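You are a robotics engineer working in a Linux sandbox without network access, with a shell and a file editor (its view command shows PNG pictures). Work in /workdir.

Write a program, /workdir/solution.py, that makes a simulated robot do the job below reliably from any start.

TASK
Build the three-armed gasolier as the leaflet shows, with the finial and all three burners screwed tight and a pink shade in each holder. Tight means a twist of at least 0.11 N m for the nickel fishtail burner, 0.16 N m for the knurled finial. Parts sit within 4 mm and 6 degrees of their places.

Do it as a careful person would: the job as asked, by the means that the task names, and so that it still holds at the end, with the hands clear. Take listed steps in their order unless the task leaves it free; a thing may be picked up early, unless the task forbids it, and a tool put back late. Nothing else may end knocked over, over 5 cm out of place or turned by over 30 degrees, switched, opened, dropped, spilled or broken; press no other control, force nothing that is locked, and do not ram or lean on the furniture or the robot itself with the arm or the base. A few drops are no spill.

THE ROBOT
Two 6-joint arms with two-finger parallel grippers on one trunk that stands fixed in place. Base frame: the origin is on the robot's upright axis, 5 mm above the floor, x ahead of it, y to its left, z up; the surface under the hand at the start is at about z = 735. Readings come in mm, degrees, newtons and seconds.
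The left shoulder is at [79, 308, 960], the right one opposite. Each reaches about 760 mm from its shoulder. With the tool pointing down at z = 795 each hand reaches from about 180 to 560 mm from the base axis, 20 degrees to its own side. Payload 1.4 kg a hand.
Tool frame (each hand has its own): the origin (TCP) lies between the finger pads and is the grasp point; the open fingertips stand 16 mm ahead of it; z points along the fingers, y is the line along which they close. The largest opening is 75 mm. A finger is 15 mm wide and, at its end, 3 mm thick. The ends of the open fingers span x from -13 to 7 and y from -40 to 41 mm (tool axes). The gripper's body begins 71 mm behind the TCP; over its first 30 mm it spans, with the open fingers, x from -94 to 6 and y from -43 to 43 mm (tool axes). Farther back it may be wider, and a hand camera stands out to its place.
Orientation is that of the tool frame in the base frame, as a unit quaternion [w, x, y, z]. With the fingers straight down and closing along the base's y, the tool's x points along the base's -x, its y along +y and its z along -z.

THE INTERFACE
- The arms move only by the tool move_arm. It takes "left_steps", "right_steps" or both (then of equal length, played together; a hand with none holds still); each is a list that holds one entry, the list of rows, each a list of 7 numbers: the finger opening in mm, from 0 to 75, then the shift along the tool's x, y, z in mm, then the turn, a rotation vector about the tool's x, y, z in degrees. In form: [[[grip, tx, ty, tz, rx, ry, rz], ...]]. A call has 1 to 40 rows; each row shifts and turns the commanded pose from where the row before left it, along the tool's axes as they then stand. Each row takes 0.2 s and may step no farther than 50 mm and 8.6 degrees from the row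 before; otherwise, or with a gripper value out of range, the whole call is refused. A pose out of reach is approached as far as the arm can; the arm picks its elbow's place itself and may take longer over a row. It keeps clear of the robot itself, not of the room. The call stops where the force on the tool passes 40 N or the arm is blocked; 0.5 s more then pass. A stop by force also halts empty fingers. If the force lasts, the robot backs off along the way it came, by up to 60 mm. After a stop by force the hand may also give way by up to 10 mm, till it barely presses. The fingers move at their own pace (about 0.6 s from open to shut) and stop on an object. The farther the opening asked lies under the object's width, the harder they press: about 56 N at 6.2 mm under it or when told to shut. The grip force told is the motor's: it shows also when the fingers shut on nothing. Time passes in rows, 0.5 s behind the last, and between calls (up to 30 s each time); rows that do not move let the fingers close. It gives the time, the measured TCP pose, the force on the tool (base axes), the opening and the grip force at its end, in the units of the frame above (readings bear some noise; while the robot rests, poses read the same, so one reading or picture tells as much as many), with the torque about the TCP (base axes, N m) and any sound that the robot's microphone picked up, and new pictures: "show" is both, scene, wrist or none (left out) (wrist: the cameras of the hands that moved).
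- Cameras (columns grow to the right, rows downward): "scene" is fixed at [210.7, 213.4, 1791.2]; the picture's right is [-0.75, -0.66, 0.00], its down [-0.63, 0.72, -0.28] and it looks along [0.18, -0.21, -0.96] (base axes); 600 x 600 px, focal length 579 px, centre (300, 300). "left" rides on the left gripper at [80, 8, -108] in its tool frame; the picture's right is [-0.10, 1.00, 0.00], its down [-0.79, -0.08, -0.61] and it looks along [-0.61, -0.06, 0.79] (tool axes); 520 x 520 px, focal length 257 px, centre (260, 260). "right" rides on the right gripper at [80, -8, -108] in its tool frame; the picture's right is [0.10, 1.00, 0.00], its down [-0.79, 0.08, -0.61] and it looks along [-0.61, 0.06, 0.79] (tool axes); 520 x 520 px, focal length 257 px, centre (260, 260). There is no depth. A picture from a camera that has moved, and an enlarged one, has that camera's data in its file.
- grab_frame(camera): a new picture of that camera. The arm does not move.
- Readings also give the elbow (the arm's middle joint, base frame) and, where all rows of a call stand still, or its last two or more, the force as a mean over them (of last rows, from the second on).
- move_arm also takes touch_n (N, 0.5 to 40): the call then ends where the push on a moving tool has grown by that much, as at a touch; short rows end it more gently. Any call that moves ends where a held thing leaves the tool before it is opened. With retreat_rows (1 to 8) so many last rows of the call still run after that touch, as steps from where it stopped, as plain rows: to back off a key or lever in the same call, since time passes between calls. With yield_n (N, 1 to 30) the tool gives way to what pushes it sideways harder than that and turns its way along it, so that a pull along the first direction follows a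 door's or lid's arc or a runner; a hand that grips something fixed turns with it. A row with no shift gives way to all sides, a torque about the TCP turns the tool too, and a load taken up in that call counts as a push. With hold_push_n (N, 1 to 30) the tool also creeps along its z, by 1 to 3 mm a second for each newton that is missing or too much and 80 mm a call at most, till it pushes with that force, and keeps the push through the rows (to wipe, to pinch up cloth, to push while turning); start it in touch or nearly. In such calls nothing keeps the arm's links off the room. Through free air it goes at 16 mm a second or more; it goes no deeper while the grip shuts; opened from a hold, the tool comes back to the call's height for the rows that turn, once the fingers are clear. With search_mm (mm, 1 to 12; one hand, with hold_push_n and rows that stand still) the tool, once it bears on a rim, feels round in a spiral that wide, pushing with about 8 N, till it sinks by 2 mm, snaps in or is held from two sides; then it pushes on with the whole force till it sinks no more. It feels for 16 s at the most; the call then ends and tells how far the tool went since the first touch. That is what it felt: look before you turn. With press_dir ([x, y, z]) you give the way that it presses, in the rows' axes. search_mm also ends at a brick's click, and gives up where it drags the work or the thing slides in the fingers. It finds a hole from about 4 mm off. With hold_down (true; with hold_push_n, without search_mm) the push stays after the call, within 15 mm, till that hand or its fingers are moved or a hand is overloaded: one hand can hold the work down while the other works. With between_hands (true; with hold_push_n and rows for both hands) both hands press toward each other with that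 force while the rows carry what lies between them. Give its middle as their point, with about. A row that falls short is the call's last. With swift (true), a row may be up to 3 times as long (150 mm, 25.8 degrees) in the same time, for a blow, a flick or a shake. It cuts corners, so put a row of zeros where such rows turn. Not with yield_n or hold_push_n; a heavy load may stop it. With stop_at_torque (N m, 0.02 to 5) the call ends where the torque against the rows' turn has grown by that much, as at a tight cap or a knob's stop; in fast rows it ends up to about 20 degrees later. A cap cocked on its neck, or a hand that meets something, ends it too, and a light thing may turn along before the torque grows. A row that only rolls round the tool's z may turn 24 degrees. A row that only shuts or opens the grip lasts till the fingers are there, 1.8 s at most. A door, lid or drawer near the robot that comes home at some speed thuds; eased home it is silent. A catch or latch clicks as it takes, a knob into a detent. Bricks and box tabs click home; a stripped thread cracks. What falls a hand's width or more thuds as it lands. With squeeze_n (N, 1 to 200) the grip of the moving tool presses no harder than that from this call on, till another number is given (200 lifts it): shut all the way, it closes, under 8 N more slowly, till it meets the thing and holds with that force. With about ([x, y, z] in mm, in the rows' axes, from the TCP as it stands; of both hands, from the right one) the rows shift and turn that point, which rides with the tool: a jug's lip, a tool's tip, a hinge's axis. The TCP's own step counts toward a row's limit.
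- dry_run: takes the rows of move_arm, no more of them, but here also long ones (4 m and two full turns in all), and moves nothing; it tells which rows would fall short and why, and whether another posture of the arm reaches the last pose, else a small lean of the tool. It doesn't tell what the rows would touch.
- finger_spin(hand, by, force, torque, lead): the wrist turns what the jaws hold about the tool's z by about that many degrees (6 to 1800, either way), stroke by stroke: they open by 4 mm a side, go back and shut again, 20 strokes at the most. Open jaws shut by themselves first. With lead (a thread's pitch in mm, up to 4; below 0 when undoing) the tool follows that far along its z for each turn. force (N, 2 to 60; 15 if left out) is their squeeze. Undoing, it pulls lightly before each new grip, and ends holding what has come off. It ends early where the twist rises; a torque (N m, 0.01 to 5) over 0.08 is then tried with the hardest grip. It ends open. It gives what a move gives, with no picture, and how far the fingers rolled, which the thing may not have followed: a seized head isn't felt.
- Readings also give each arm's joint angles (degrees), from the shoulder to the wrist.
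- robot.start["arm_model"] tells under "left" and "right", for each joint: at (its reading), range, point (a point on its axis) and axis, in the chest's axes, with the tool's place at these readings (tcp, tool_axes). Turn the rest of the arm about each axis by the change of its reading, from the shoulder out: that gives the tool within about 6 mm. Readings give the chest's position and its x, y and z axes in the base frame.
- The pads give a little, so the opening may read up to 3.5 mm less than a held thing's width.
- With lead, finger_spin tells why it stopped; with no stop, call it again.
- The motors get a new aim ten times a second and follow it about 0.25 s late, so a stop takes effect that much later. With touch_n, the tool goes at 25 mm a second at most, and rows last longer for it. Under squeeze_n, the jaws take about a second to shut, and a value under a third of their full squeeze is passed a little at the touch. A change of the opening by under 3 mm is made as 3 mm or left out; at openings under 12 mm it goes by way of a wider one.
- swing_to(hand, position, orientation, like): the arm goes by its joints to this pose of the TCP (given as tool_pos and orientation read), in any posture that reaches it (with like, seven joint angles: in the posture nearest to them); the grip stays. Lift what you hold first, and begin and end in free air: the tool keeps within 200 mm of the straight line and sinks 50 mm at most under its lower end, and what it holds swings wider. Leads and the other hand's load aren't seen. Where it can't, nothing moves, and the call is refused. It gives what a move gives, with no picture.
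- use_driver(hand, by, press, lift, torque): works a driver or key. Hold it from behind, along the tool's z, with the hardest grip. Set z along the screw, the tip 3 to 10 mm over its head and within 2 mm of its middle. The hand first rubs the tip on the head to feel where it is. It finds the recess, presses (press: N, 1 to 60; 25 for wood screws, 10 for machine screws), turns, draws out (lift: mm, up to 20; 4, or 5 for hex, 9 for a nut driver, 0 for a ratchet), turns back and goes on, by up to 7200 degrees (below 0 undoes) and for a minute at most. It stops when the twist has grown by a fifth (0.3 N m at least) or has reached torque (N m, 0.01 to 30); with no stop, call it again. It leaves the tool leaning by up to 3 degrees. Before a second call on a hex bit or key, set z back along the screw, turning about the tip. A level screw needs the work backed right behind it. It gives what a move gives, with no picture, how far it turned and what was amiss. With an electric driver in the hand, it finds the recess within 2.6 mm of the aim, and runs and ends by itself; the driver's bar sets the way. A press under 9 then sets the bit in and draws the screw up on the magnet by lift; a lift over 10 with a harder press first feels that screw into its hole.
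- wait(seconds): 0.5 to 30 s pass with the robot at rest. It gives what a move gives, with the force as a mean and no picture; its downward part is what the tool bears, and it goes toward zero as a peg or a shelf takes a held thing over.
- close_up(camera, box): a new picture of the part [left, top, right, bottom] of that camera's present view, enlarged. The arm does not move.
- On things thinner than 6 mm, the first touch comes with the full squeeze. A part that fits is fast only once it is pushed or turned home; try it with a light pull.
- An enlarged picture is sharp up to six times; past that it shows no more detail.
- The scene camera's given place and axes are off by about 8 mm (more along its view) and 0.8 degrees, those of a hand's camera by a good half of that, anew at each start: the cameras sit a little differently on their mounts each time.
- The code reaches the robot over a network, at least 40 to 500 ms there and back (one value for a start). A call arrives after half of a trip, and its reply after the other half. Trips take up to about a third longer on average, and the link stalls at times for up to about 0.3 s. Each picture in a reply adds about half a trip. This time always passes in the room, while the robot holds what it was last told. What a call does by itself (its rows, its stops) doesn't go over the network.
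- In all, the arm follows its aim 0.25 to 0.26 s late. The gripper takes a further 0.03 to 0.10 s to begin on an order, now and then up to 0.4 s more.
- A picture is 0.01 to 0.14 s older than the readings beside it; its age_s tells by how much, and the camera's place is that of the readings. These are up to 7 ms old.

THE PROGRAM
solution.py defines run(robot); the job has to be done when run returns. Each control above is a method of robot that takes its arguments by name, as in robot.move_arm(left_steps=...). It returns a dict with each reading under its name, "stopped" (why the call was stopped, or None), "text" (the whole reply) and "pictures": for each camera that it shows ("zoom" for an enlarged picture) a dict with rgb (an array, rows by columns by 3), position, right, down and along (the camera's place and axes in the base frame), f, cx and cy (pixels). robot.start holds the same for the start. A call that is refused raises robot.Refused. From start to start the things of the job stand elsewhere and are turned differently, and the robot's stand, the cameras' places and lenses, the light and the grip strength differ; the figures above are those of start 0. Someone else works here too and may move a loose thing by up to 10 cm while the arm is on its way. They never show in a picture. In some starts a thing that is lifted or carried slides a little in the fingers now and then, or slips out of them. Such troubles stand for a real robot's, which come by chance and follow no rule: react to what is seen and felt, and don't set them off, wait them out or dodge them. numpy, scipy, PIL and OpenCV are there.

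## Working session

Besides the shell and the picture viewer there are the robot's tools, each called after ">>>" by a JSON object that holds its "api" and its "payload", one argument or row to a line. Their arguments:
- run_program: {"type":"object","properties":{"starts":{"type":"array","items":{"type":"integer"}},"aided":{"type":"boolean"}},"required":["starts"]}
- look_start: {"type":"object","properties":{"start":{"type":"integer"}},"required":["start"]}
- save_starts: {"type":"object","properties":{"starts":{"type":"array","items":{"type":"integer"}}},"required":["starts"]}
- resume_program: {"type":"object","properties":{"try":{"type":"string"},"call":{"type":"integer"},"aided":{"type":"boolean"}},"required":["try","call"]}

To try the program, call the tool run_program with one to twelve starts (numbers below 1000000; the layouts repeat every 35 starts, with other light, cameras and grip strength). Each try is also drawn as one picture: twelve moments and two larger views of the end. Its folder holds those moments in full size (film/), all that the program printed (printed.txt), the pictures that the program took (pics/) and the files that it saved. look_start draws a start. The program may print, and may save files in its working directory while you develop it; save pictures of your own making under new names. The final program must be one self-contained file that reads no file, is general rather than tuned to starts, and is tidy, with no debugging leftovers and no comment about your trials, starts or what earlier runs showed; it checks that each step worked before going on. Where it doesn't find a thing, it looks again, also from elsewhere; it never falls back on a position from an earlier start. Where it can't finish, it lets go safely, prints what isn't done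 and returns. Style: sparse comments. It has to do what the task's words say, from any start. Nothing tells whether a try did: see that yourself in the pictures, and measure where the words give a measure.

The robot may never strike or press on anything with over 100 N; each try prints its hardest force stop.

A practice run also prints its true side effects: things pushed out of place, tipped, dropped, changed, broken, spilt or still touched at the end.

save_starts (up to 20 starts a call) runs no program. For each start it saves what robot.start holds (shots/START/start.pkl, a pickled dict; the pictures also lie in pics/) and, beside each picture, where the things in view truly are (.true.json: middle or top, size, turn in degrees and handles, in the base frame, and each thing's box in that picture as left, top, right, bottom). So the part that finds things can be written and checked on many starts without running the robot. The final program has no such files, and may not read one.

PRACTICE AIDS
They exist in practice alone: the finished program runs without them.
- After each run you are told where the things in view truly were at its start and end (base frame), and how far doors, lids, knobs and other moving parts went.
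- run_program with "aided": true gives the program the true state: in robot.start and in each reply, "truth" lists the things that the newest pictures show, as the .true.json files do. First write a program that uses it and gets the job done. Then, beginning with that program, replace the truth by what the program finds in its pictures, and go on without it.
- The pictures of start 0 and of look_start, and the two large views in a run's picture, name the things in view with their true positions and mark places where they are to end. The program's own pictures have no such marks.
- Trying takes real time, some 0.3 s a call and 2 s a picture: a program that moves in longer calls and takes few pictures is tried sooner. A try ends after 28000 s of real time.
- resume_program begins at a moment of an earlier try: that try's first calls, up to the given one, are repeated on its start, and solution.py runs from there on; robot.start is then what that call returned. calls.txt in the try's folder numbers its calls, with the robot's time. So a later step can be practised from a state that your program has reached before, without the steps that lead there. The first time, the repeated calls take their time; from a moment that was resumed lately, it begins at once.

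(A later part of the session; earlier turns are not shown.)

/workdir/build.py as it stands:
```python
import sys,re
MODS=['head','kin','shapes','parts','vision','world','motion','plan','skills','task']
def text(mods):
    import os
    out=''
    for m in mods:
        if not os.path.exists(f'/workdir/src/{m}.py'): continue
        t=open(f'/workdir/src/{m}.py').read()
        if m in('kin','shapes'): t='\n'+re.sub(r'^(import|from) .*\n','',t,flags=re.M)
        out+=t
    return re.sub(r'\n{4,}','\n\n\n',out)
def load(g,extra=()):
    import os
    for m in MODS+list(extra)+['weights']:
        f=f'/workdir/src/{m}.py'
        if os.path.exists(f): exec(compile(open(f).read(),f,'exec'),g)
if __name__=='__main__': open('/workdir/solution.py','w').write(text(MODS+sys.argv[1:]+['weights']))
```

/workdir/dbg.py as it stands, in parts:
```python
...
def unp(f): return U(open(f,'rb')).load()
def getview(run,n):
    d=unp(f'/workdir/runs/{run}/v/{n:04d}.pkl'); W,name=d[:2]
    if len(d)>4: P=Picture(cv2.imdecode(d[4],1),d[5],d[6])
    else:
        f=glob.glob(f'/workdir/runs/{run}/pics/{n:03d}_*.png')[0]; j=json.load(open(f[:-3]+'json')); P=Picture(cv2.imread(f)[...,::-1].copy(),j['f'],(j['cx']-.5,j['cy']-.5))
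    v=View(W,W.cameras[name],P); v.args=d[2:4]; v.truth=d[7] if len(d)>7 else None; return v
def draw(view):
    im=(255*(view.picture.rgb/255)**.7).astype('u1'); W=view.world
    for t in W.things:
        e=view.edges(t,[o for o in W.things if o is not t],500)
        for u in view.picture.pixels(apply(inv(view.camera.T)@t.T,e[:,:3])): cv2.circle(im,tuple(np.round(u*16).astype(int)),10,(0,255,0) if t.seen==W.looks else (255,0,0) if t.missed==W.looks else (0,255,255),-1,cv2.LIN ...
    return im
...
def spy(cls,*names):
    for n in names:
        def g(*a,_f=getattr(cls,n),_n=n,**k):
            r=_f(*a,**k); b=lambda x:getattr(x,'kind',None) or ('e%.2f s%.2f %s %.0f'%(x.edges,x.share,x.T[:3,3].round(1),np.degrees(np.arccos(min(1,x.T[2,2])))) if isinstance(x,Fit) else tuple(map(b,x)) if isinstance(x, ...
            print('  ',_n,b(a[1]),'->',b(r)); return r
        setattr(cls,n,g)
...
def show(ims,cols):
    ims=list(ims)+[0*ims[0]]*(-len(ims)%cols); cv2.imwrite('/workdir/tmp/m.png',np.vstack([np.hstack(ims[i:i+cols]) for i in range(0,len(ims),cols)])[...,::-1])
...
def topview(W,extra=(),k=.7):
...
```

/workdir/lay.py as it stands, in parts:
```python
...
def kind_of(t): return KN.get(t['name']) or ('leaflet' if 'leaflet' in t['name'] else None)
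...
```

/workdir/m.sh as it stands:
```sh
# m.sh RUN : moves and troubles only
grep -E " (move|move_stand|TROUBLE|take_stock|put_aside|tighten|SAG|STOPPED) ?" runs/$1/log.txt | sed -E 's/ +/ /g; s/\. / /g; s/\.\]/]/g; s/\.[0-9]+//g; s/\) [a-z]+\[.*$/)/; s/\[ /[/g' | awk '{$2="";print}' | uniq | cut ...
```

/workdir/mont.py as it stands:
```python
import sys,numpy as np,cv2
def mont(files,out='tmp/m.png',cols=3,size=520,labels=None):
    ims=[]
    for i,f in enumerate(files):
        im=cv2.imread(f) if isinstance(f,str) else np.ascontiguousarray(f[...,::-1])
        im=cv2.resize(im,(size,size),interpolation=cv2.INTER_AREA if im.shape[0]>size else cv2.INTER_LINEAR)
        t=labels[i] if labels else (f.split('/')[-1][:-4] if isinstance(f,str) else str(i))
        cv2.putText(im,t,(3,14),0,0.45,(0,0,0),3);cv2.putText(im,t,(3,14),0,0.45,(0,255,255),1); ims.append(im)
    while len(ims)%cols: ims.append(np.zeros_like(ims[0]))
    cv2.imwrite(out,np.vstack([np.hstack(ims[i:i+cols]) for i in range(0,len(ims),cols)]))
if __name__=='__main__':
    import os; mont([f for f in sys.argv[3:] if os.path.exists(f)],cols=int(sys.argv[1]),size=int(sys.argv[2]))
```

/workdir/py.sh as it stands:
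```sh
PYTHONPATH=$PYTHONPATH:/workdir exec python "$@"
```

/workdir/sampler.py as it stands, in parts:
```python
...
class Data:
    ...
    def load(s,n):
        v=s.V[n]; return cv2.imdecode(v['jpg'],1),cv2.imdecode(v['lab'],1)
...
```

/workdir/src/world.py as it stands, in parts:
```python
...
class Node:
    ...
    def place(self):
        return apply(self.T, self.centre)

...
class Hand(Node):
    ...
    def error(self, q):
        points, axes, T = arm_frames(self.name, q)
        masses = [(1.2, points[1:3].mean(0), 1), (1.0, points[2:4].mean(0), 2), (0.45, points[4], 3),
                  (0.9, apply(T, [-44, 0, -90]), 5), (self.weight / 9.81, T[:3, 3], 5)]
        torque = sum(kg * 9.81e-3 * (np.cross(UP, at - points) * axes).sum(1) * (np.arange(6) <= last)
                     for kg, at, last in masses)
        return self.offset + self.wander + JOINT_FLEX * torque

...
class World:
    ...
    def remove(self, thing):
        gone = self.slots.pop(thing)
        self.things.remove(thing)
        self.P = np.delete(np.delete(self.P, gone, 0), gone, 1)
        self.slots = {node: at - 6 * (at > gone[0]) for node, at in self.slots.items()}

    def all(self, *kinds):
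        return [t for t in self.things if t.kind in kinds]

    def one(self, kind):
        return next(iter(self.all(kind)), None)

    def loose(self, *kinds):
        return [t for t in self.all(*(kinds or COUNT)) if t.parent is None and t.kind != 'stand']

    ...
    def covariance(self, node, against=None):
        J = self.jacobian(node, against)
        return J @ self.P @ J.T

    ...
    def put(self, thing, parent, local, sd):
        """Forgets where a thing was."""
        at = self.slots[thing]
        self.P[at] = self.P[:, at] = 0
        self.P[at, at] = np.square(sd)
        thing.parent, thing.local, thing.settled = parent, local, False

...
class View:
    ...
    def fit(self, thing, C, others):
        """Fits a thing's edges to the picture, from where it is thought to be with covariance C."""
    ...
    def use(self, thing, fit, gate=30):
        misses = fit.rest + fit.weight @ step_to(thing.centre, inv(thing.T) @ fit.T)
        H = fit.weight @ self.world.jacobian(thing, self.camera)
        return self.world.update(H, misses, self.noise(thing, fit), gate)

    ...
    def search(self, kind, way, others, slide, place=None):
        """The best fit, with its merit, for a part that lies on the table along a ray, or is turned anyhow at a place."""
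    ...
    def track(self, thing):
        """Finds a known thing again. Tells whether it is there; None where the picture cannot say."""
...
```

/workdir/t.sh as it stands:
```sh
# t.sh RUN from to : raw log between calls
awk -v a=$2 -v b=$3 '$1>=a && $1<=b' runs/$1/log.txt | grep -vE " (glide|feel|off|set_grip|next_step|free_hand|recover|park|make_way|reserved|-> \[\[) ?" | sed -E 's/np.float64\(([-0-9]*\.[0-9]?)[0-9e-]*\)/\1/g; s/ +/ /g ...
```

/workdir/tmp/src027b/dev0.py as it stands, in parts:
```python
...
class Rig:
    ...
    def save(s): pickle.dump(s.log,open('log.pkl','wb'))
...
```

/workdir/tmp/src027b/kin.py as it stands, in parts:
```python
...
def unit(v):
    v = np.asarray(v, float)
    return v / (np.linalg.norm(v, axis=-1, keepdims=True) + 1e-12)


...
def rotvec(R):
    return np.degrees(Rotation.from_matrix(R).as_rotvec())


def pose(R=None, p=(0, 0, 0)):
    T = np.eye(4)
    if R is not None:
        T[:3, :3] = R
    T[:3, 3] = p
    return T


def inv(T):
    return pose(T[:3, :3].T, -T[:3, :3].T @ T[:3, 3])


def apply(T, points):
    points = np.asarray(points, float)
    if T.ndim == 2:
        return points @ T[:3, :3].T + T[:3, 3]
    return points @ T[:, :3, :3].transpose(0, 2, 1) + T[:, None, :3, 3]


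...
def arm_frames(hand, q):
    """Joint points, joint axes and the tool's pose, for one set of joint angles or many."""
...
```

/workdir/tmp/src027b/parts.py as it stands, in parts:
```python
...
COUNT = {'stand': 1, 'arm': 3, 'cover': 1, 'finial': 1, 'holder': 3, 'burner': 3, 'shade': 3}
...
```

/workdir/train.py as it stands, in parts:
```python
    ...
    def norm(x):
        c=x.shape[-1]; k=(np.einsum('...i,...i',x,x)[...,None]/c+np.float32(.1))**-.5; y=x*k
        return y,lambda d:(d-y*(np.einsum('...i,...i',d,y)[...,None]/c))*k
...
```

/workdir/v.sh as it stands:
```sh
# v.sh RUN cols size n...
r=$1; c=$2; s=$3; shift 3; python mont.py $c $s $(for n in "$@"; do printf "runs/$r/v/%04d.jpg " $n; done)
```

```bash
cd /workdir && cat > tmp/a.py <<'E'
import pickle,numpy as np
R=pickle.load(open('tmp/b1.pkl','rb'))+pickle.load(open('tmp/b2.pkl','rb'))
for r in R:
    if abs(r['prior'])<12 and r['shown']>.4 and r['scale']>1 and (r['e']<.4 and r['rang']>8 and r['re']>max(.38,r['e']+.05) or r['own'] and r['e']<.36): print(r['run'][-3:],r['n'],r['kind'],r['held'],r['own'],*['%s %.2f'%(k,r[k]) for k in ('shown','scale','prior','e','m','re','rm','rerr','rang')])
E
python tmp/a.py; cat tmp/label.txt; sh m.sh 027_start178 | head -60
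```

```text
200 255 finial True True shown 0.94 scale 4.00 prior 4.45 e 0.30 m 0.65 re 0.34 rm 0.69 rerr 4.78 rang 9.10
200 438 holder True True shown 0.97 scale 5.06 prior -0.11 e 0.35 m 0.56 re 0.39 rm 0.61 rerr -0.13 rang 1.42
200 506 burner True True shown 0.87 scale 4.34 prior -0.13 e 0.31 m 0.45 re 0.41 rm 0.47 rerr 11.10 rang 11.23
190 563 burner True True shown 0.94 scale 4.41 prior -1.87 e 0.28 m 0.49 re 0.28 rm 0.50 rerr 1.69 rang 5.63
185 579 finial True True shown 0.98 scale 1.78 prior -0.50 e 0.36 m 0.58 re 0.49 rm 0.78 rerr 4.65 rang 8.05
178 376 finial True True shown 0.94 scale 5.22 prior 0.27 e 0.35 m 0.71 re 0.43 rm 0.80 rerr 5.40 rang 5.14
188 461 holder True True shown 0.97 scale 2.73 prior -0.26 e 0.36 m 0.62 re 0.36 rm 0.62 rerr 0.19 rang 0.64
188 550 burner True True shown 0.89 scale 4.30 prior -0.64 e 0.25 m 0.39 re 0.34 rm 0.50 rerr 1.32 rang 3.51
188 877 shade True True shown 0.98 scale 2.26 prior -1.45 e 0.18 m 0.20 re 0.45 rm 0.74 rerr -1.21 rang 1.35
199 317 finial True True shown 0.97 scale 1.85 prior -1.59 e 0.31 m 0.38 re 0.46 rm 0.65 rerr -35.16 rang 66.21
199 318 finial True True shown 0.98 scale 4.04 prior -11.14 e 0.36 m 0.21 re 0.00 rm 0.00 rerr 99.00 rang 0.00
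199 1108 shade False False shown 0.64 scale 3.62 prior -0.27 e 0.36 m 0.61 re 0.48 rm 0.69 rerr 27.93 rang 29.55
199 1110 shade False False shown 0.74 scale 2.79 prior -0.33 e 0.33 m 0.58 re 0.46 rm 0.68 rerr 23.36 rang 23.69
202 497 holder False False shown 0.61 scale 1.99 prior 0.14 e 0.38 m 0.42 re 0.54 rm 0.61 rerr 172.81 rang 172.93
202 755 burner True True shown 0.90 scale 4.01 prior -0.16 e 0.36 m 0.42 re 0.30 rm 0.37 rerr -75.65 rang 75.71
209 1043 shade False False shown 0.51 scale 2.66 prior -0.26 e 0.30 m 0.46 re 0.48 rm 0.61 rerr 29.73 rang 30.01
027_start200 796 670 [2795.  224. 7255.    0.]
2  take_stock
49  move shade[389 96 778] (left g(0,57,0) [300 413 753]/0 False 8) None
80  move arm[283 342 769] (left g(-10,14,0) [374 244 811]/0 True 4)
113  move arm[360 496 778] (left g(20,14,0) [372 209 811]/0 True 4)
149  move arm[515 568 768] (left g(30,14,0) [402 225 811]/0 True 5)
157  TROUBLE the arm has moved
158  move arm[504 569 773] (left g(20,14,0) [402 225 811]/0 True 6)
166  TROUBLE the arm has moved
167  move arm[500 572 775] (left g(20,14,0) [402 225 811]/0 True 9)
172  TROUBLE the arm has moved
172  move arm[515 569 767] (left g(10,9,3) [402 225 811]/0 True 10)
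207  move cover[323 614 759] (left g(0,58,0) [382 227 849]/0 True 5)
209  TROUBLE the cover is not where it was
209  move cover[322 614 760] (left g(20,58,0) [382 227 849]/0 True 6)
213  TROUBLE no room to grip the cover
213  move cover[323 615 759] (left g(-20,58,1) [382 227 849]/0 True 8)
248  move finial[132 479 769] (left g(30,24,2) [382 227 864]/0 True 9)
255  TROUBLE the finial has moved
260  TROUBLE the finial has moved
266  TROUBLE the finial has moved
273  TROUBLE the finial has moved
275  take_stock
298  TROUBLE the finial has moved
304  TROUBLE the finial has moved
319  put_aside left finial[147 467 787]
333  move shade[252 -97 787] (left g(0,57,0) [397 411 753]/0 False 8)
357  move finial[329 18 763] (right g(-60,24,2) [382 227 865]/0 True 10)
388  tighten finial[383 228 865]
492  TROUBLE the holder was not gripped
493  move holder[208 265 752] (left g(-10,51,1) [336 321 853]/1 True 9)
498  TROUBLE the holder has moved
502  TROUBLE the right arm fell short
514  put_aside left holder[199 298 790]
526  move holder[257 61 759] (left g(-40,51,0) [336 321 854 ]/1 True 5)
554  move holder[341 21 761] (left g(0,51,0) [321 140 854]/1 True 4)
590  move holder[301 -229 757] (left g(50,51,0) [486 217 853]/1 True 5)
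623  move burner[365 -70 772] (left g(0,20,0) [336 321 857 ]/1 True 5)
659  tighten burner[336 322 857]
725  move burner[362 -246 754] (right g(70,20,0) [319 141 857]/1 True 6)
756  tighten burner[321 139 856]
809  STOPPED stopped in row 29 (left hand): the held thing left the tool; the commanded pose is now 
810  TROUBLE stopped in row 29 (left hand): the held thing left the tool; the commanded pose is now 
823  take_stock
840  move burner[294 -22 762] (right g(70,20,0) [484 217 857]/1 True 7)
864  SAG right [-0 -10 -4 1 0 -4]
880  SAG right [-0 -11 -2 -2 -0 1]
887  SAG right [-0 -12 -1 1 -1 11]
890  SAG right [-0 -10 -2 0 -1 9]
900  tighten burner[486 211 857]
980  move shade[300 413 788] (left g(10,57,0) [339 322 857]/1 True 4)
1011  move shade[497 21 787] (left g(20,57,0) [317 140 857]/1 True 4)
1047  move shade[401 409 787] (left g(20,57,0) [486 208 857]/1 True 4)
```

```bash
cd /workdir && sh t.sh 027_start178 149 275 110 | grep -E "^[0-9]+  (left|right|scene|TROUBLE|move|drag|fetch|awk)" | sed -n '1,22p;42,85p'; sh v.sh 027_start178 6 320 153 157 166 172 209 213 253 255 260 266 273 497
```

```text
149  scene x8.5 0.4s sta arm sha sha arm
149  move arm[515 568 768] (left g(30,14,0.0) [402.8 225.7 811.3]/0 True 5.47) arm[403 226 811]
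151  left x1.2 0.4s arm cov+new
152  left x3.0 0.5s arm(15)
153  right x6.1 0.6s arm(14)
154  scene x8.5 0.6s arm(3) cov
157  left x2.9 0.4s arm(12)
157  TROUBLE the arm has moved
158  move arm[504 569 773] (left g(20,14,0.0) [402.8 225.8 811.2]/0 True 6.94) arm[403 226 811]
160  left x1.2 0.9s arm cov(6)
161  left x2.8 0.5s arm
162  right x6.1 0.6s arm(12)
163  scene x8.5 0.6s arm(4) cov
166  left x2.7 0.4s arm(17)
166  TROUBLE the arm has moved
167  move arm[500 572 775] (left g(20,14,0.0) [402.8 225.8 811.2]/0 True 9.40) arm[403 226 811]
169  left x1.2 0.9s arm cov
170  left x2.9 0.5s arm
171  right x6.1 0.5s arm(17)
172  scene x8.5 0.6s arm(5) cov
172  TROUBLE the arm has moved
172  move arm[515 569 767] (left g(10,9,3.5) [402.8 225.8 811.2]/0 True 10.86) arm[403 226 811]
207  move cover[323 614 759] (left g(0,58,0.0) [382.3 227 849.9]/0 True 5.09) cover[382 227 850]
209  left x1.0 0.3s cov(18) gone:cover
209  TROUBLE the cover is not where it was
209  move cover[322 614 760] (left g(20,58,0.0) [382.2 227.1 849.8]/0 True 6.17) cover[382 227 850]
211  left x1.0 0.3s cov
212  left x2.4 0.2s cov
213  scene x8.5 0.1s cov
213  TROUBLE no room to grip the cover
213  move cover[323 615 759] (left g(-20,58,1.5) [382.2 227.1 849.9]/0 True 8.23) cover[382 227 850]
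215  left x1.1 0.3s cov
216  left x2.8 0.1s cov
217  scene x8.5 0.1s cov
220  left x2.2 0.1s cov
222  left x2.1 0.1s cov
224  left x2.1 0.1s cov
227  left x2.1 0.1s cov
228  right x6.1 0.3s arm sha arm cov
230  left x1.4 0.5s sta arm arm hol arm hol cov
231  left x2.2 0.2s sta arm cov
232  right x3.7 0.5s sta arm arm sha arm cov
233  scene x8.5 0.5s sta arm arm sha sha arm
235  left x2.8 0.2s sta arm cov
236  right x6.1 0.4s sta arm arm sha arm cov
246  left x3.3 0.2s sta arm(2) cov
247  right x6.1 0.4s sta arm sha arm cov
248  scene x8.5 0.5s sta arm arm sha sha arm cov
248  move finial[132 479 769] (left g(30,24,2.0) [382.5 227.2 864.8]/0 True 9.15) finial[383 227 865]
250  left x1.0 0.4s sha fin
251  left x2.7 0.2s fin
252  right x6.1 0.4s
255  left x2.2 0.3s fin(14)
255  TROUBLE the finial has moved
256  fetch finial[139 469 763]
256  awkward [(0.9, array([-0.5, 0.1, -0.4, -0.9, 0.2, -0.1, -0.1, 0.2])), (483.8, array([ 0 , -0.1, 0.8, 0.5,
258  left x1.0 0.5s sha fin
259  left x2.7 0.2s fin(21)
260  right x6.1 0.4s fin hol
260  TROUBLE the finial has moved
261  fetch finial[150 453 751]
261  awkward [(0.3, array([-1 , 0 , 0 , -0 , -0 , 0.8, 0 , 0.1])), (502.3, array([ 0.6, -0.4, -0.7, 0.3, -0.2,
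261  drag finial[150 453 751] left (0.00 [149.9 471.2 779.7]/40 0 [0 0.2 1 ])
263  left x1.0 1.0s sta arm arm sha fin(18) arm cov
264  left x2.6 0.5s fin(3)
265  right x6.1 0.2s fin- hol
```

View /workdir/tmp/m.png

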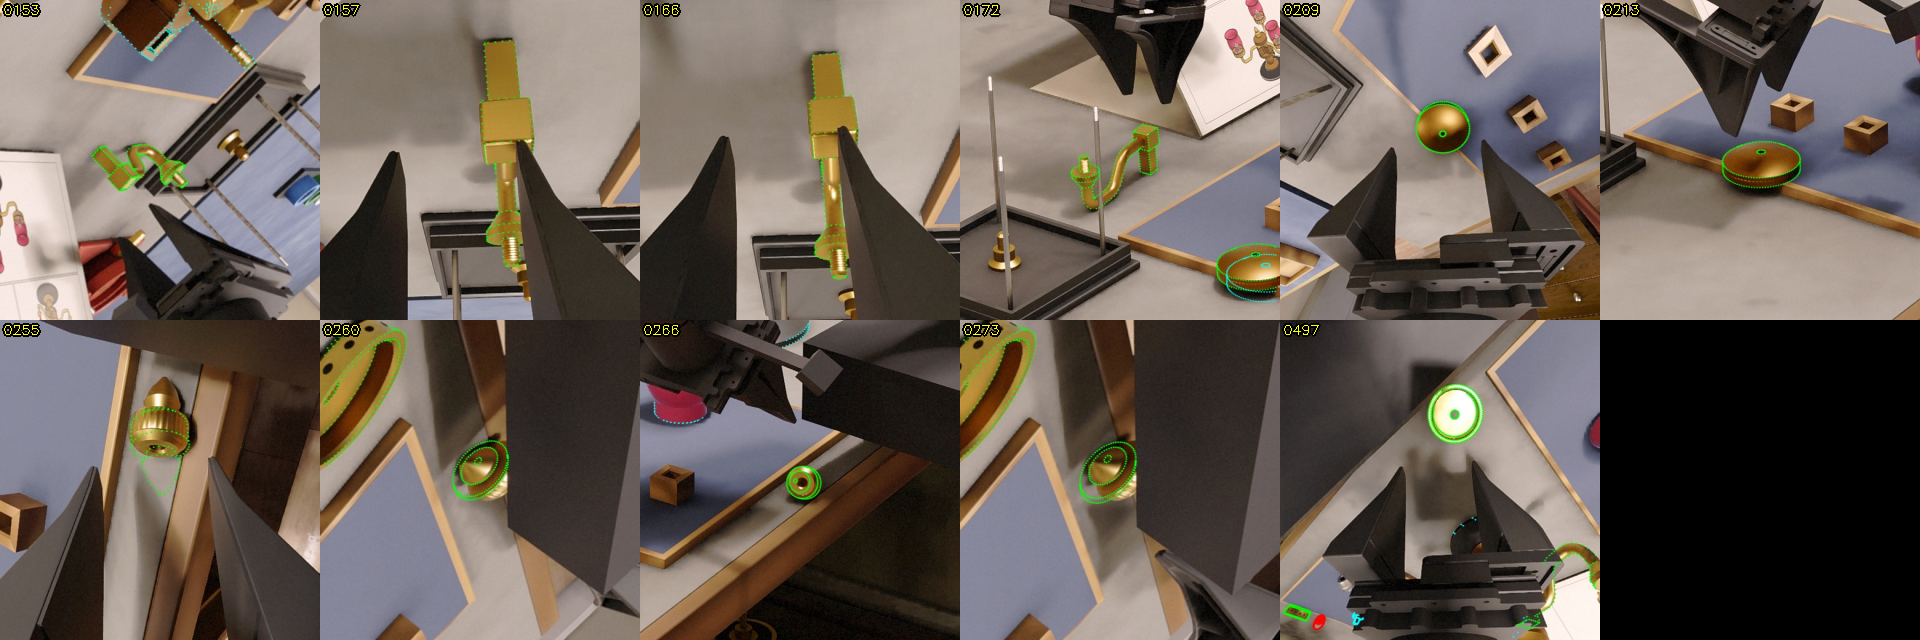

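```bash
cd /workdir && cat > tmp/a.py <<'E'
from dbg import *
run='027_start178'
ns=sorted(int(os.path.basename(f)[:4]) for f in glob.glob(f'runs/{run}/v/*.pkl'))
for n in (10,25,48,60,78,90,110,125,148,152,157,172,185,210,250,400,1000):
    n=min(ns,key=lambda k:abs(k-n)); W=unp(f'runs/{run}/v/{n:04d}.pkl')[0]; h=W.hands['left']; sd=np.sqrt(np.diag(W.P))
    print(n,h.offset,sd[W.slots[h][:6]],h.parent.place-(60,300,960),sd[W.slots[h.parent]][:3])
spy(View,'fit','search','adopt','use')
for n in (151,152,157):
    v=getview(run,n); W=v.world; t=W.loose('arm')[0]; print(n,t.place,np.sqrt(np.diag(W.covariance(t,v.camera)))); print(v.track(t),t.place)
E
sh py.sh tmp/a.py
```

```text
10 [ 0.07  0.36  0.16 -5.45 -1.05  0.99] [0.27 0.44 0.46 0.66 0.38 0.47] [-13.49   0.19  -2.2 ] [4.51 2.44 2.6 ]
25 [-0.12  0.26  0.07 -5.8  -1.06  0.6 ] [0.23 0.33 0.43 0.53 0.26 0.35] [-15.48  -0.06  -1.19] [2.5  2.03 2.29]
48 [-0.18  0.19 -0.18 -5.47 -1.1   0.6 ] [0.2  0.24 0.32 0.32 0.13 0.31] [-16.52  -0.91  -1.23] [2.16 1.83 1.98]
59 [-0.18  0.17  0.32 -5.91 -1.12  0.58] [0.2  0.19 0.26 0.28 0.12 0.31] [-16.67  -0.16   1.14] [2.04 1.79 1.81]
78 [-0.16  0.08  0.17 -5.7  -1.07  0.62] [0.2  0.17 0.19 0.22 0.09 0.3 ] [-16.74   0.47   0.54] [1.81 1.62 1.52]
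90 [-0.16  0.09  0.12 -5.68 -1.06  0.63] [0.2  0.16 0.18 0.2  0.09 0.3 ] [-17.12   0.12   0.67] [1.78 1.6  1.46]
111 [-0.16  0.12  0.18 -5.78 -1.06  0.64] [0.2  0.16 0.17 0.18 0.08 0.3 ] [-17.07   0.14   1.07] [1.74 1.54 1.43]
126 [-0.17  0.11  0.19 -5.78 -1.07  0.6 ] [0.19 0.15 0.15 0.17 0.07 0.3 ] [-17.08  -0.23   1.19] [1.72 1.52 1.4 ]
148 [-0.2   0.12  0.2  -5.75 -1.1   0.56] [0.19 0.13 0.14 0.16 0.06 0.3 ] [-17.18   0.25   1.4 ] [1.59 1.33 1.37]
152 [-0.2   0.13  0.2  -5.75 -1.1   0.55] [0.19 0.13 0.14 0.16 0.06 0.29] [-17.33   0.35   1.4 ] [1.57 1.31 1.37]
157 [-0.2   0.15  0.19 -5.76 -1.1   0.56] [0.19 0.13 0.14 0.16 0.06 0.29] [-17.35   0.4    1.47] [1.56 1.3  1.37]
172 [-0.2   0.21  0.2  -5.76 -1.08  0.57] [0.19 0.13 0.14 0.2  0.11 0.32] [-17.5    0.46   1.69] [1.65 1.31 1.37]
185 [-0.19  0.18  0.14 -5.74 -1.05  0.59] [0.19 0.12 0.13 0.19 0.1  0.31] [-16.91   0.56   1.67] [1.61 1.3  1.36]
209 [-0.18  0.15  0.12 -5.61 -1.05  0.6 ] [0.19 0.12 0.13 0.17 0.08 0.3 ] [-17.59   0.51   1.82] [1.53 1.28 1.35]
250 [-0.17  0.2   0.15 -5.66 -1.13  0.57] [0.19 0.11 0.12 0.16 0.07 0.3 ] [-17.68   0.68   2.08] [1.48 1.24 1.33]
400 [-0.16  0.16  0.16 -5.61 -1.05  0.6 ] [0.19 0.07 0.09 0.12 0.05 0.29] [-17.17   1.39   2.61] [1.   1.01 1.03]
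1000 [-0.14  0.27  0.34 -5.95 -1.13  0.55] [0.19 0.05 0.07 0.09 0.06 0.3 ] [-15.01   0.06   3.34] [0.84 0.9  0.9 ]
151 [515.09 567.7  767.76] [1.04 0.93 0.78 0.34 0.22 0.23]
   fit arm -> e0.40 s0.76 [511.9 529.2 740.6] 2
   use arm -> False
   fit arm -> e0.34 s0.71 [512.2 527.4 744.2] 4
   use arm -> True
True [507.02 569.34 770.92]
152 [515.09 567.7  767.76] [1.03 0.92 0.78 0.34 0.22 0.23]
   fit arm -> e0.11 s0.26 [527.2 524.1 743.3] 4
   fit arm -> e0.45 s0.77 [511.2 523.1 751.3] 4
   search arm -> (np.float64(0.7151639896025853), 'e0.45 s0.77 [511.2 523.1 751.3] 4')
   use arm -> True
   adopt arm -> None
True [502.78 568.32 775.43]
157 [515.08 567.7  767.7 ] [1.03 0.86 0.78 0.36 0.27 0.28]
   fit arm -> e0.12 s0.32 [527.8 524.1 742.6] 3
   fit arm -> e0.49 s0.80 [512.8 523.6 749.2] 4
   search arm -> (np.float64(0.7399764258082243), 'e0.49 s0.80 [512.8 523.6 749.2] 4')
   use arm -> True
   adopt arm -> None
True [504.34 568.94 773.2 ]
```

```bash
cd /workdir && cat > tmp/a.py <<'E'
from dbg import *
run='027_start178'
for n in (115,116,151,152,157,160,161,166,169,170,174,175,180,182,209,211,212):
    try: v=getview(run,n)
    except Exception: continue
    W=v.world; h=W.hands['left']; t=min(W.loose('arm','cover'),key=lambda t:np.linalg.norm(t.place-h.place)); u=min(v.truth,key=lambda u:np.linalg.norm(t.place-u['centre']))
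    m,r=v.search(t.kind,unit(t.place-v.camera.place),[],15)
    print(n,v.camera.parent is h,h.q.round(),h.error(h.q)-h.offset,h.place.round(),u['centre'],t.place.round(),r and apply(r.T,t.centre).round())
E
sh py.sh tmp/a.py; sh v.sh 027_start178 4 480 151 160 169 174; sed -n 1,60p src/kin.py
```

```text
115 True [-33.  27. 103.  43. 112.  58.] [-0.    0.35 -0.    0.08 -0.19 -0.  ] [360. 535. 843.] [354.0, 497.0, 779.0] [360. 496. 778.] [360. 496. 777.]
116 True [-33.  27. 103.  43. 112.  58.] [ 0.02  0.33 -0.01  0.09 -0.21 -0.05] [360. 535. 843.] [354.0, 497.0, 779.0] [360. 496. 778.] [360. 495. 779.]
151 True [-20.  65.  39.  76. 117.  77.] [ 0.    0.52 -0.    0.01 -0.23 -0.  ] [525. 516. 833.] [509.0, 568.0, 770.0] [515. 568. 768.] [505. 569. 776.]
152 True [-20.  65.  39.  76. 117.  77.] [ 0.    0.52 -0.    0.01 -0.23 -0.  ] [525. 516. 833.] [509.0, 568.0, 770.0] [515. 568. 768.] [503. 568. 776.]
157 True [-21.  66.  42.  71. 117.  77.] [ 0.    0.53  0.    0.02 -0.24 -0.  ] [528. 521. 804.] [509.0, 568.0, 770.0] [515. 568. 768.] [504. 569. 773.]
160 True [-25.  65.  39.  77. 107.  74.] [ 0.    0.52  0.   -0.01 -0.15 -0.  ] [514. 521. 827.] [509.0, 568.0, 770.0] [504. 569. 773.] [505. 571. 774.]
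161 True [-25.  65.  39.  77. 107.  74.] [ 0.03  0.55  0.03  0.05 -0.16 -0.03] [514. 521. 827.] [509.0, 568.0, 770.0] [504. 570. 774.] [504. 570. 774.]
166 True [-24.  71.  31.  78. 107.  74.] [ 0.01  0.54  0.01  0.01 -0.16 -0.01] [525. 525. 805.] [509.0, 569.0, 770.0] [515. 568. 768.] [500. 572. 775.]
169 True [-25.  63.  42.  75. 107.  74.] [ 0.    0.52  0.    0.   -0.16 -0.01] [511. 523. 829.] [509.0, 569.0, 770.0] [500. 572. 775.] [505. 572. 773.]
170 True [-25.  63.  42.  75. 107.  74.] [-0.    0.53  0.01  0.03 -0.14  0.  ] [510. 523. 829.] [509.0, 569.0, 770.0] [500. 572. 775.] [505. 571. 773.]
174 True [-33.  42.  88.  25.  87.  71.] [-0.    0.45  0.    0.31  0.02  0.  ] [517. 548. 836.] [509.0, 569.0, 770.0] [515. 569. 767.] [513. 568. 766.]
175 True [-33.  42.  88.  25.  87.  71.] [ 0.02  0.42 -0.03  0.24  0.02  0.01] [518. 548. 837.] [509.0, 569.0, 770.0] [515. 569. 767.] [515. 568. 768.]
180 True [-33.  48.  90.  17.  86.  71.] [ 0.01  0.45 -0.01  0.26  0.04 -0.  ] [515. 545. 785.] [509.0, 569.0, 770.0] [515. 569. 767.] [515. 568. 768.]
182 True [-33.  48.  91.  17.  86.  71.] [-0.02  0.47 -0.01  0.25  0.06  0.  ] [514. 544. 782.] [509.0, 569.0, 770.0] [515. 569. 767.] [515. 568. 768.]
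209 True [-54.  39.  89.  55.  90.  92.] [ 0.    0.4  -0.   -0.05 -0.    0.  ] [328. 616. 818.] [318.0, 615.0, 761.0] [323. 614. 759.] [323. 615. 759.]
211 True [-50.  34.  99.  35.  79. -32.] [-0.    0.39  0.    0.15  0.09  0.  ] [320. 617. 816.] [318.0, 615.0, 761.0] [322. 614. 760.] [322. 614. 758.]
212 True [-50.  34.  99.  35.  79. -32.] [ 0.03  0.35 -0.02  0.14 -0.01 -0.03] [321. 617. 816.] [318.0, 615.0, 761.0] [322. 614. 760.] [322. 614. 759.]
import numpy as np
from scipy.spatial.transform import Rotation

HANDS = ('left', 'right')
SIDE = {'left': 1.0, 'right': -1.0}
UP = np.array([0.0, 0.0, 1.0])
Q_LOW = np.array([-148.0, -88.0, 2.0, -88.0, 2.0, -118.0])
Q_HIGH = np.array([148.0, 118.0, 175.0, 88.0, 178.0, 118.0])
UPPER_ARM, FOREARM, WRIST_LINK, FOREARM_BEND = 264.0, 252.25, 74.0, 13.76
WRIST_IN_TOOL = np.array([-44.0, 0.0, -166.3])


def unit(v):
    v = np.asarray(v, float)
    return v / (np.linalg.norm(v, axis=-1, keepdims=True) + 1e-12)


def rot(vec_deg):
    return Rotation.from_rotvec(np.radians(vec_deg)).as_matrix()


def rotvec(R):
    return np.degrees(Rotation.from_matrix(R).as_rotvec())


def pose(R=None, p=(0, 0, 0)):
    T = np.eye(4)
    if R is not None:
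        T[:3, :3] = R
    T[:3, 3] = p
    return T


def inv(T):
    return pose(T[:3, :3].T, -T[:3, :3].T @ T[:3, 3])


def apply(T, points):
    points = np.asarray(points, float)
    if T.ndim == 2:
        return points @ T[:3, :3].T + T[:3, 3]
    return points @ T[:, :3, :3].transpose(0, 2, 1) + T[:, None, :3, 3]


def raised(T, by, way=UP):
    return pose(None, by * way) @ T


def wrap(a):
    return (a + 180.0) % 360.0 - 180.0


def tool_rotation(heading, pitch=0.0, lean=0.0):
    """Fingers down, body toward heading; pitch swings the fingertips toward heading."""
    return rot([0, 0, heading]) @ rot([lean, 0, 0]) @ rot([0, -pitch, 0]) @ np.diag([-1.0, 1.0, -1.0])


def arm_frames(hand, q):
    """Joint points, joint axes and the tool's pose, for one set of joint angles or many."""
    s = SIDE[hand]
```

View /workdir/tmp/m.png

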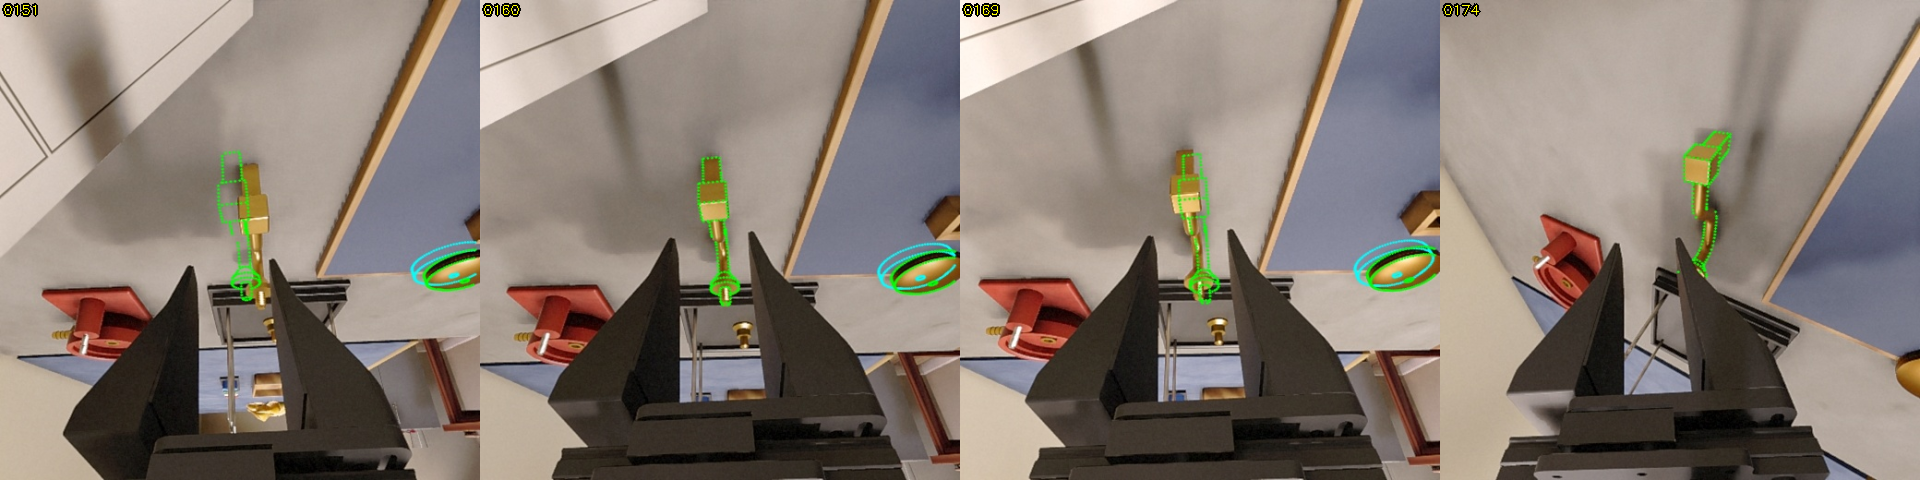

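```bash
cd /workdir && cat > tmp/a.py <<'E'
from dbg import *
run='027_start178'
W0=unp(f'runs/{run}/v/0182.pkl')[0]; A=W0.loose('arm')[0].T; Cv=unp(f'runs/{run}/v/0216.pkl')[0].one('cover').T
for n in (151,160,169,174):
    v=getview(run,n); W=v.world; h=W.hands['left']; t=W.loose('arm')[0]; W.put(t,None,A,[.5]*6)
    for c in W.all('cover')[1:]: W.remove(c)
    c=W.one('cover'); W.put(c,None,Cv,[.5]*6)
    at=W.slots[h][6:]; W.P[at,at]+=np.array([1,1,1,2,1,1.])**2
    for k in range(2):
      for x in (t,c,W.one('rack'),W.one('leaflet')):
        f=v.fit(x,W.covariance(x,v.camera),[]); 
        if f: r=v.use(x,f,100); print(' ',x.kind,'%.2f'%f.edges,r,end='')
    print('\n',n,h.q.round(),h.wander,np.sqrt(np.diag(W.P)[at]))
E
sh py.sh tmp/a.py; sed -n 60,103p src/kin.py; grep -n "^15[0-6]" runs/027_start178/calls.txt | cut -c1-200; ls runs/027_start178/ | head -20; ls runs/027_start178/pics | head -5
```

```text
  arm 0.52 True  cover 0.56 True  rack 0.42 True  leaflet 0.01 True  arm 0.52 True  cover 0.53 True  rack 0.43 True  leaflet 0.01 True
 151 [-20.  65.  39.  76. 117.  77.] [ 0.95  1.6  -1.13 -0.99  0.99  0.15] [0.15 0.41 0.81 0.54 0.28 0.18]
  arm 0.51 True  cover 0.56 True  rack 0.39 True  leaflet 0.15 True  arm 0.51 True  cover 0.53 True  rack 0.40 True  leaflet 0.10 True
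 160 [-25.  65.  39.  77. 107.  74.] [ 1.04  1.55 -1.27 -0.78  0.97  0.31] [0.15 0.41 0.8  0.53 0.28 0.17]
  arm 0.53 True  cover 0.56 True  rack 0.39 True  arm 0.53 True  cover 0.54 True  rack 0.41 True
 169 [-25.  63.  42.  75. 107.  74.] [ 1.    1.56 -1.6  -0.3   0.8   0.27] [0.15 0.4  0.77 0.51 0.28 0.18]
  arm 0.56 True  cover 0.68 True  rack 0.36 True  arm 0.57 True  cover 0.66 True  rack 0.38 True
 174 [-33.  42.  88.  25.  87.  71.] [-0.41 -0.57  0.44  0.67 -0.24 -0.4 ] [0.23 0.35 0.65 0.68 0.44 0.24]
    s = SIDE[hand]
    q = np.moveaxis(np.radians(q), -1, 0)[..., None]
    out = np.cos(q[0]) * [1, 0, 0] - s * np.sin(q[0]) * [0, 1, 0]
    side = out[..., [1, 0, 2]] * [-1, 1, 0]
    link = lambda angle: out * np.sin(angle) + UP * np.cos(angle)
    base = [60.0, 300.0 * s, 960.0] + 0 * out
    shoulder = base + 20.0 * out
    elbow = shoulder + UPPER_ARM * link(q[1])
    knuckle = elbow + FOREARM * link(q[1] + q[2] - np.radians(FOREARM_BEND))
    down, ahead = link(q[1] + q[2] + q[3]), link(q[1] + q[2] + q[3] - np.pi / 2)
    wrist = knuckle + WRIST_LINK * down
    b, c = s * (q[4] - np.pi / 2), -s * q[5]
    z, y = down * np.cos(b) + side * np.sin(b), side * np.cos(b) - down * np.sin(b)
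    T = np.zeros(out.shape[:-1] + (4, 4))
    T[..., :3, :3] = np.stack([y * np.sin(c) - ahead * np.cos(c), y * np.cos(c) + ahead * np.sin(c), z], -1)
    T[..., :3, 3], T[..., 3, 3] = wrist - T[..., :3, :3] @ WRIST_IN_TOOL, 1.0
    points = np.stack([base, shoulder, elbow, knuckle, wrist, wrist], -2)
    return points, np.stack([0 * out - s * UP, side, side, side, s * ahead, -s * z], -2), T


def joints_for(hand, T, error=0.0):
    """Joint angles (elbow up) for one tool pose or many, and the degrees left to the nearest limit."""
    s = SIDE[hand]
    R, deg = T[..., :3, :3], np.degrees
    w = T[..., :3, 3] + R @ WRIST_IN_TOOL - [60.0, 300.0 * s, 960.0]
    a = np.arctan2(w[..., 1], w[..., 0])
    ca, sa = np.cos(a), np.sin(a)
    outward = R[..., 0, :] * ca[..., None] + R[..., 1, :] * sa[..., None]
    across = R[..., 1, 2] * ca - R[..., 0, 2] * sa
    pitch = np.arctan2(outward[..., 2], R[..., 2, 2]) % (2 * np.pi)
    ahead = R[..., 2, :] * np.sin(pitch)[..., None] - outward * np.cos(pitch)[..., None]
    roll = np.arctan2(ahead[..., 1], -ahead[..., 0])
    radius = np.hypot(w[..., 0], w[..., 1])
    r = radius - 20.0 - WRIST_LINK * np.sin(pitch)
    h = w[..., 2] - WRIST_LINK * np.cos(pitch)
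    cos_bend = (r * r + h * h - UPPER_ARM ** 2 - FOREARM ** 2) / (2 * UPPER_ARM * FOREARM)
    bend = np.arccos(np.clip(cos_bend, -1, 1))
    q1 = deg(np.arctan2(r, h) - np.arctan2(FOREARM * np.sin(bend), UPPER_ARM + FOREARM * np.cos(bend)))
    q2 = deg(bend) + FOREARM_BEND
    q = np.stack([-s * deg(a), q1, q2, wrap(deg(pitch) - q1 - q2),
                  90 + s * deg(np.arcsin(np.clip(across, -1, 1))), -s * deg(roll)], -1)
    margin = np.minimum(q - error - Q_LOW, Q_HIGH - q + error).min(-1)
    margin = np.minimum(margin, np.where(cos_bend < 1, (deg(bend) - 12) / 2, -6 - 100 * (cos_bend - 1)))
    return q, np.minimum(margin, (radius - 60) / 5)
150:150 279.7 s move_arm
151:151 279.9 s close_up
152:152 280.8 s close_up
153:153 281.8 s close_up
154:154 282.8 s close_up
155:155 286.7 s move_arm
156:156 290.7 s move_arm
calls.txt
film
film.png
log.txt
pics
printed.txt
s1011.pkl
s1047.pkl
s113.pkl
s149.pkl
s158.pkl
s167.pkl
s172.pkl
s207.pkl
s209.pkl
s213.pkl
s248.pkl
s256.pkl
s261.pkl
s268.pkl
000_left.json
000_left.png
000_right.json
000_right.png
000_scene.json
```

```bash
cd /workdir && cat > tmp/a.py <<'E'
from dbg import *
import lay
rows=[]
for run in sorted(os.path.basename(p) for p in glob.glob('runs/027_*')):
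    ns=sorted(int(os.path.basename(f)[:4]) for f in glob.glob(f'runs/{run}/v/*.pkl')); last=np.zeros(6); R=[]
    for n in ns:
        d=unp(f'runs/{run}/v/{n:04d}.pkl'); W,name=d[:2]
        if name=='scene' or d[5]<450: continue
        h=W.hands[name]; L=[t for t in W.all(*COUNT) if t.kind!='stand' and not isinstance(t.parent,Hand) and np.linalg.norm(t.place-h.place)<70 and (not t.parent or t.kind in ('holder','cover','shade'))]
        if not L or np.abs(h.q-last).max()<12: continue
        v=getview(run,n); W=v.world; h=W.hands[name]; t=min(W.all(*{t.kind for t in L}),key=lambda t:np.linalg.norm(t.place-h.place))
        if isinstance(t.parent,Hand): continue
        u=min((u for u in v.truth if lay.kind_of(u)==t.kind),key=lambda u:np.linalg.norm(t.place-u['centre']),default=None)
        f=v.fit(t,np.diag([4,4,4,3,3,2.])**2,[o for o in W.things if o is not t])
        if u and f and f.edges>.42: last=h.q; R.append(np.r_[int(run[-3:]),n,name=='left',h.q,apply(f.T,t.shape.middle)-u['centre']])
    R=np.array(R); R[:,9:]-=np.median(R[:,9:],0); rows.append(R)
R=np.vstack(rows); np.save('tmp/err.npy',R); e=np.linalg.norm(R[:,9:],axis=1); print(len(R),np.percentile(e,[50,80,90,95]))
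np.set_printoptions(precision=0)
print(R[np.argsort(-e)[:14]]); print(R[np.argsort(-R[:,6])[:12]]); print(R[np.argsort(R[:,5])[:12]])
E
sh py.sh tmp/a.py
```

```text
346 [1.31 2.11 2.94 3.9 ]
[[178. 157.   1. -21.  66.  42.  71. 117.  77. -10.   1.   4.]
 [178. 738.   0.  52.  19. 126. -35.  61.  -9.   0.  10.  -1.]
 [185. 926.   1.  13.  15. 134. -28.  44. -19.   6.  -5.  -2.]
 [185. 455.   1.  -2.  87.  21.  26.  88.   1.  -2.   1.   6.]
 [200. 731.   0.  26.  45.  94.  45.  55.  83.   1.  -1.  -6.]
 [190. 450.   0.  34.  19. 126.  28.  57. -55.  -3.   4.  -3.]
 [190. 227.   1. -34.  52.  80.  69.  73.   4.   5.  -0.  -0.]
 [185. 793.   0.  -2.  39.  92.  50.  80.  82.   1.  -4.  -3.]
 [199. 865.   0.  12.  42.  85.  29.  94.  15.  -0.  -2.  -5.]
 [188. 537.   1.  47.  41.  99.  -2. 118.  27.   4.  -2.  -2.]
 [190. 419.   0. -29.  10. 138.  29.  91.  71.  -5.  -2.  -1.]
 [200. 739.   1.  49.  40.  84.  55. 109.  94.   4.   2.   2.]
 [188. 971.   0.   3.  17. 118.  35. 103.  46.   5.   0.   1.]
 [202. 761.   0.  59.  35. 102. -19. 126.  20.   5.   1.   0.]]
[[ 188.  858.    1.   17.   52.   41.   86.   99.   66.   -1.    0.   -1.]
 [ 209.  932.    0.   30.   62.   26.   86.   86.  -34.   -0.   -0.    0.]
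 [ 209.  345.    1.   61.   58.   55.   82.  136.  -66.    1.   -0.   -1.]
 [ 178.  921.    1.   13.   43.   65.   81.   81. -106.    1.    1.   -0.]
 [ 178.  909.    1.   10.   43.   65.   81.  100.  102.    3.   -0.   -0.]
 [ 185. 1009.    1.   22.   47.   53.   81.   87.   58.   -0.   -0.   -1.]
 [ 188.  789.    1.   20.   50.   51.   80.   80.  -89.   -0.    1.   -1.]
 [ 178.  956.    1.   10.   43.   65.   80.  101.  102.    1.   -2.   -0.]
 [ 200.   57.    1.   30.   59.   70.   80.   99.  -18.    0.   -1.    0.]
 [ 178.  973.    1.   13.   43.   65.   79.   81.  -99.    1.   -0.   -0.]
 [ 188.  830.    1.   17.   50.   53.   79.  100.   87.    0.   -0.   -0.]
 [ 199.  688.    1.   16.   42.   65.   79.   98.  111.    1.    1.   -2.]]
[[ 185.  455.    1.   -2.   87.   21.   26.   88.    1.   -2.    1.    6.]
 [ 209.  932.    0.   30.   62.   26.   86.   86.  -34.   -0.   -0.    0.]
 [ 202.  494.    0.   49.   62.   28.   63.   91.    5.    0.   -0.    0.]
 [ 185.  305.    1.   -4.   83.   34.   21.   99.  111.   -0.    0.    2.]
 [ 185.  445.    1.   -3.   77.   34.   24.   87.   -2.   -0.    1.    1.]
 [ 188.  218.    1.   -6.   68.   36.   58.   89.   -8.   -2.    1.   -2.]
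 [ 178.  483.    0.   65.   72.   36.   59.   62.  110.   -1.    0.    1.]
 [ 199.  299.    1.  -11.   71.   36.   51.  133.   45.    3.    0.   -0.]
 [ 178.  376.    0.   76.   72.   37.   49.  147. -110.    1.    0.    1.]
 [ 188.  267.    1.   21.   70.   39.   41.   89.   86.   -1.   -1.    0.]
 [ 199.  596.    1.   54.   63.   40.   57.   90.    5.   -2.    0.    1.]
 [ 188.  858.    1.   17.   52.   41.   86.   99.   66.   -1.    0.   -1.]]
```

```bash
cd /workdir && ls runs/027_start178/pics | wc -l; ls runs/027_start178/pics | grep -E "^(151|174|115)"; cat > tmp/a.py <<'E'
from dbg import *
run='027_start178'
for n in (115,151,152,157,160,174,209,738):
    fs=glob.glob(f'runs/{run}/pics/{n:03d}_*.json')
    v=getview(run,n); h=v.camera.parent
    if fs:
        j=json.load(open(fs[0])); T=pose(np.column_stack([j[k] for k in ('right','down','along')]),j['position']); M=inv(arm_frames(h.name,h.q)[2])@T
        print(n,M[:3,3],rotvec(M[:3,:3]),h.wander,h.lash)
v=getview(run,151); show([cv2.resize(topview(v.world),(980,630))[:520,:520],draw(getview(run,738)),draw(getview('027_start185',926))],3)
E
sh py.sh tmp/a.py
```

```text
1006
1150_zoom.json
1150_zoom.png
1151_zoom.json
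1151_zoom.png
1152_zoom.json
1152_zoom.png
1154_zoom.json
1154_zoom.png
1155_zoom.json
1155_zoom.png
1156_zoom.json
1156_zoom.png
1157_zoom.json
1157_zoom.png
1158_zoom.json
1158_zoom.png
1159_zoom.json
1159_zoom.png
115_zoom.json
115_zoom.png
115 [ 121.35  106.49 -159.82] [ 34.6  -48.61 168.43] [-0. -0. -0.  0.  0. -0.] [ 0.15  0.04 -0.01  0.01 -0.05 -0.04]
160 [ 687.85  315.54 -386.79] [-40.44 -81.91 135.9 ] [ 0.    0.01  0.    0.   -0.   -0.  ] [ 0.15  0.04 -0.01  0.01  0.05  0.04]
209 [ 501.11  751.7  -164.54] [  23.13   94.3  -113.76] [ 0. -0. -0.  0. -0.  0.] [ 0.15 -0.04  0.01 -0.01 -0.05 -0.04]
```

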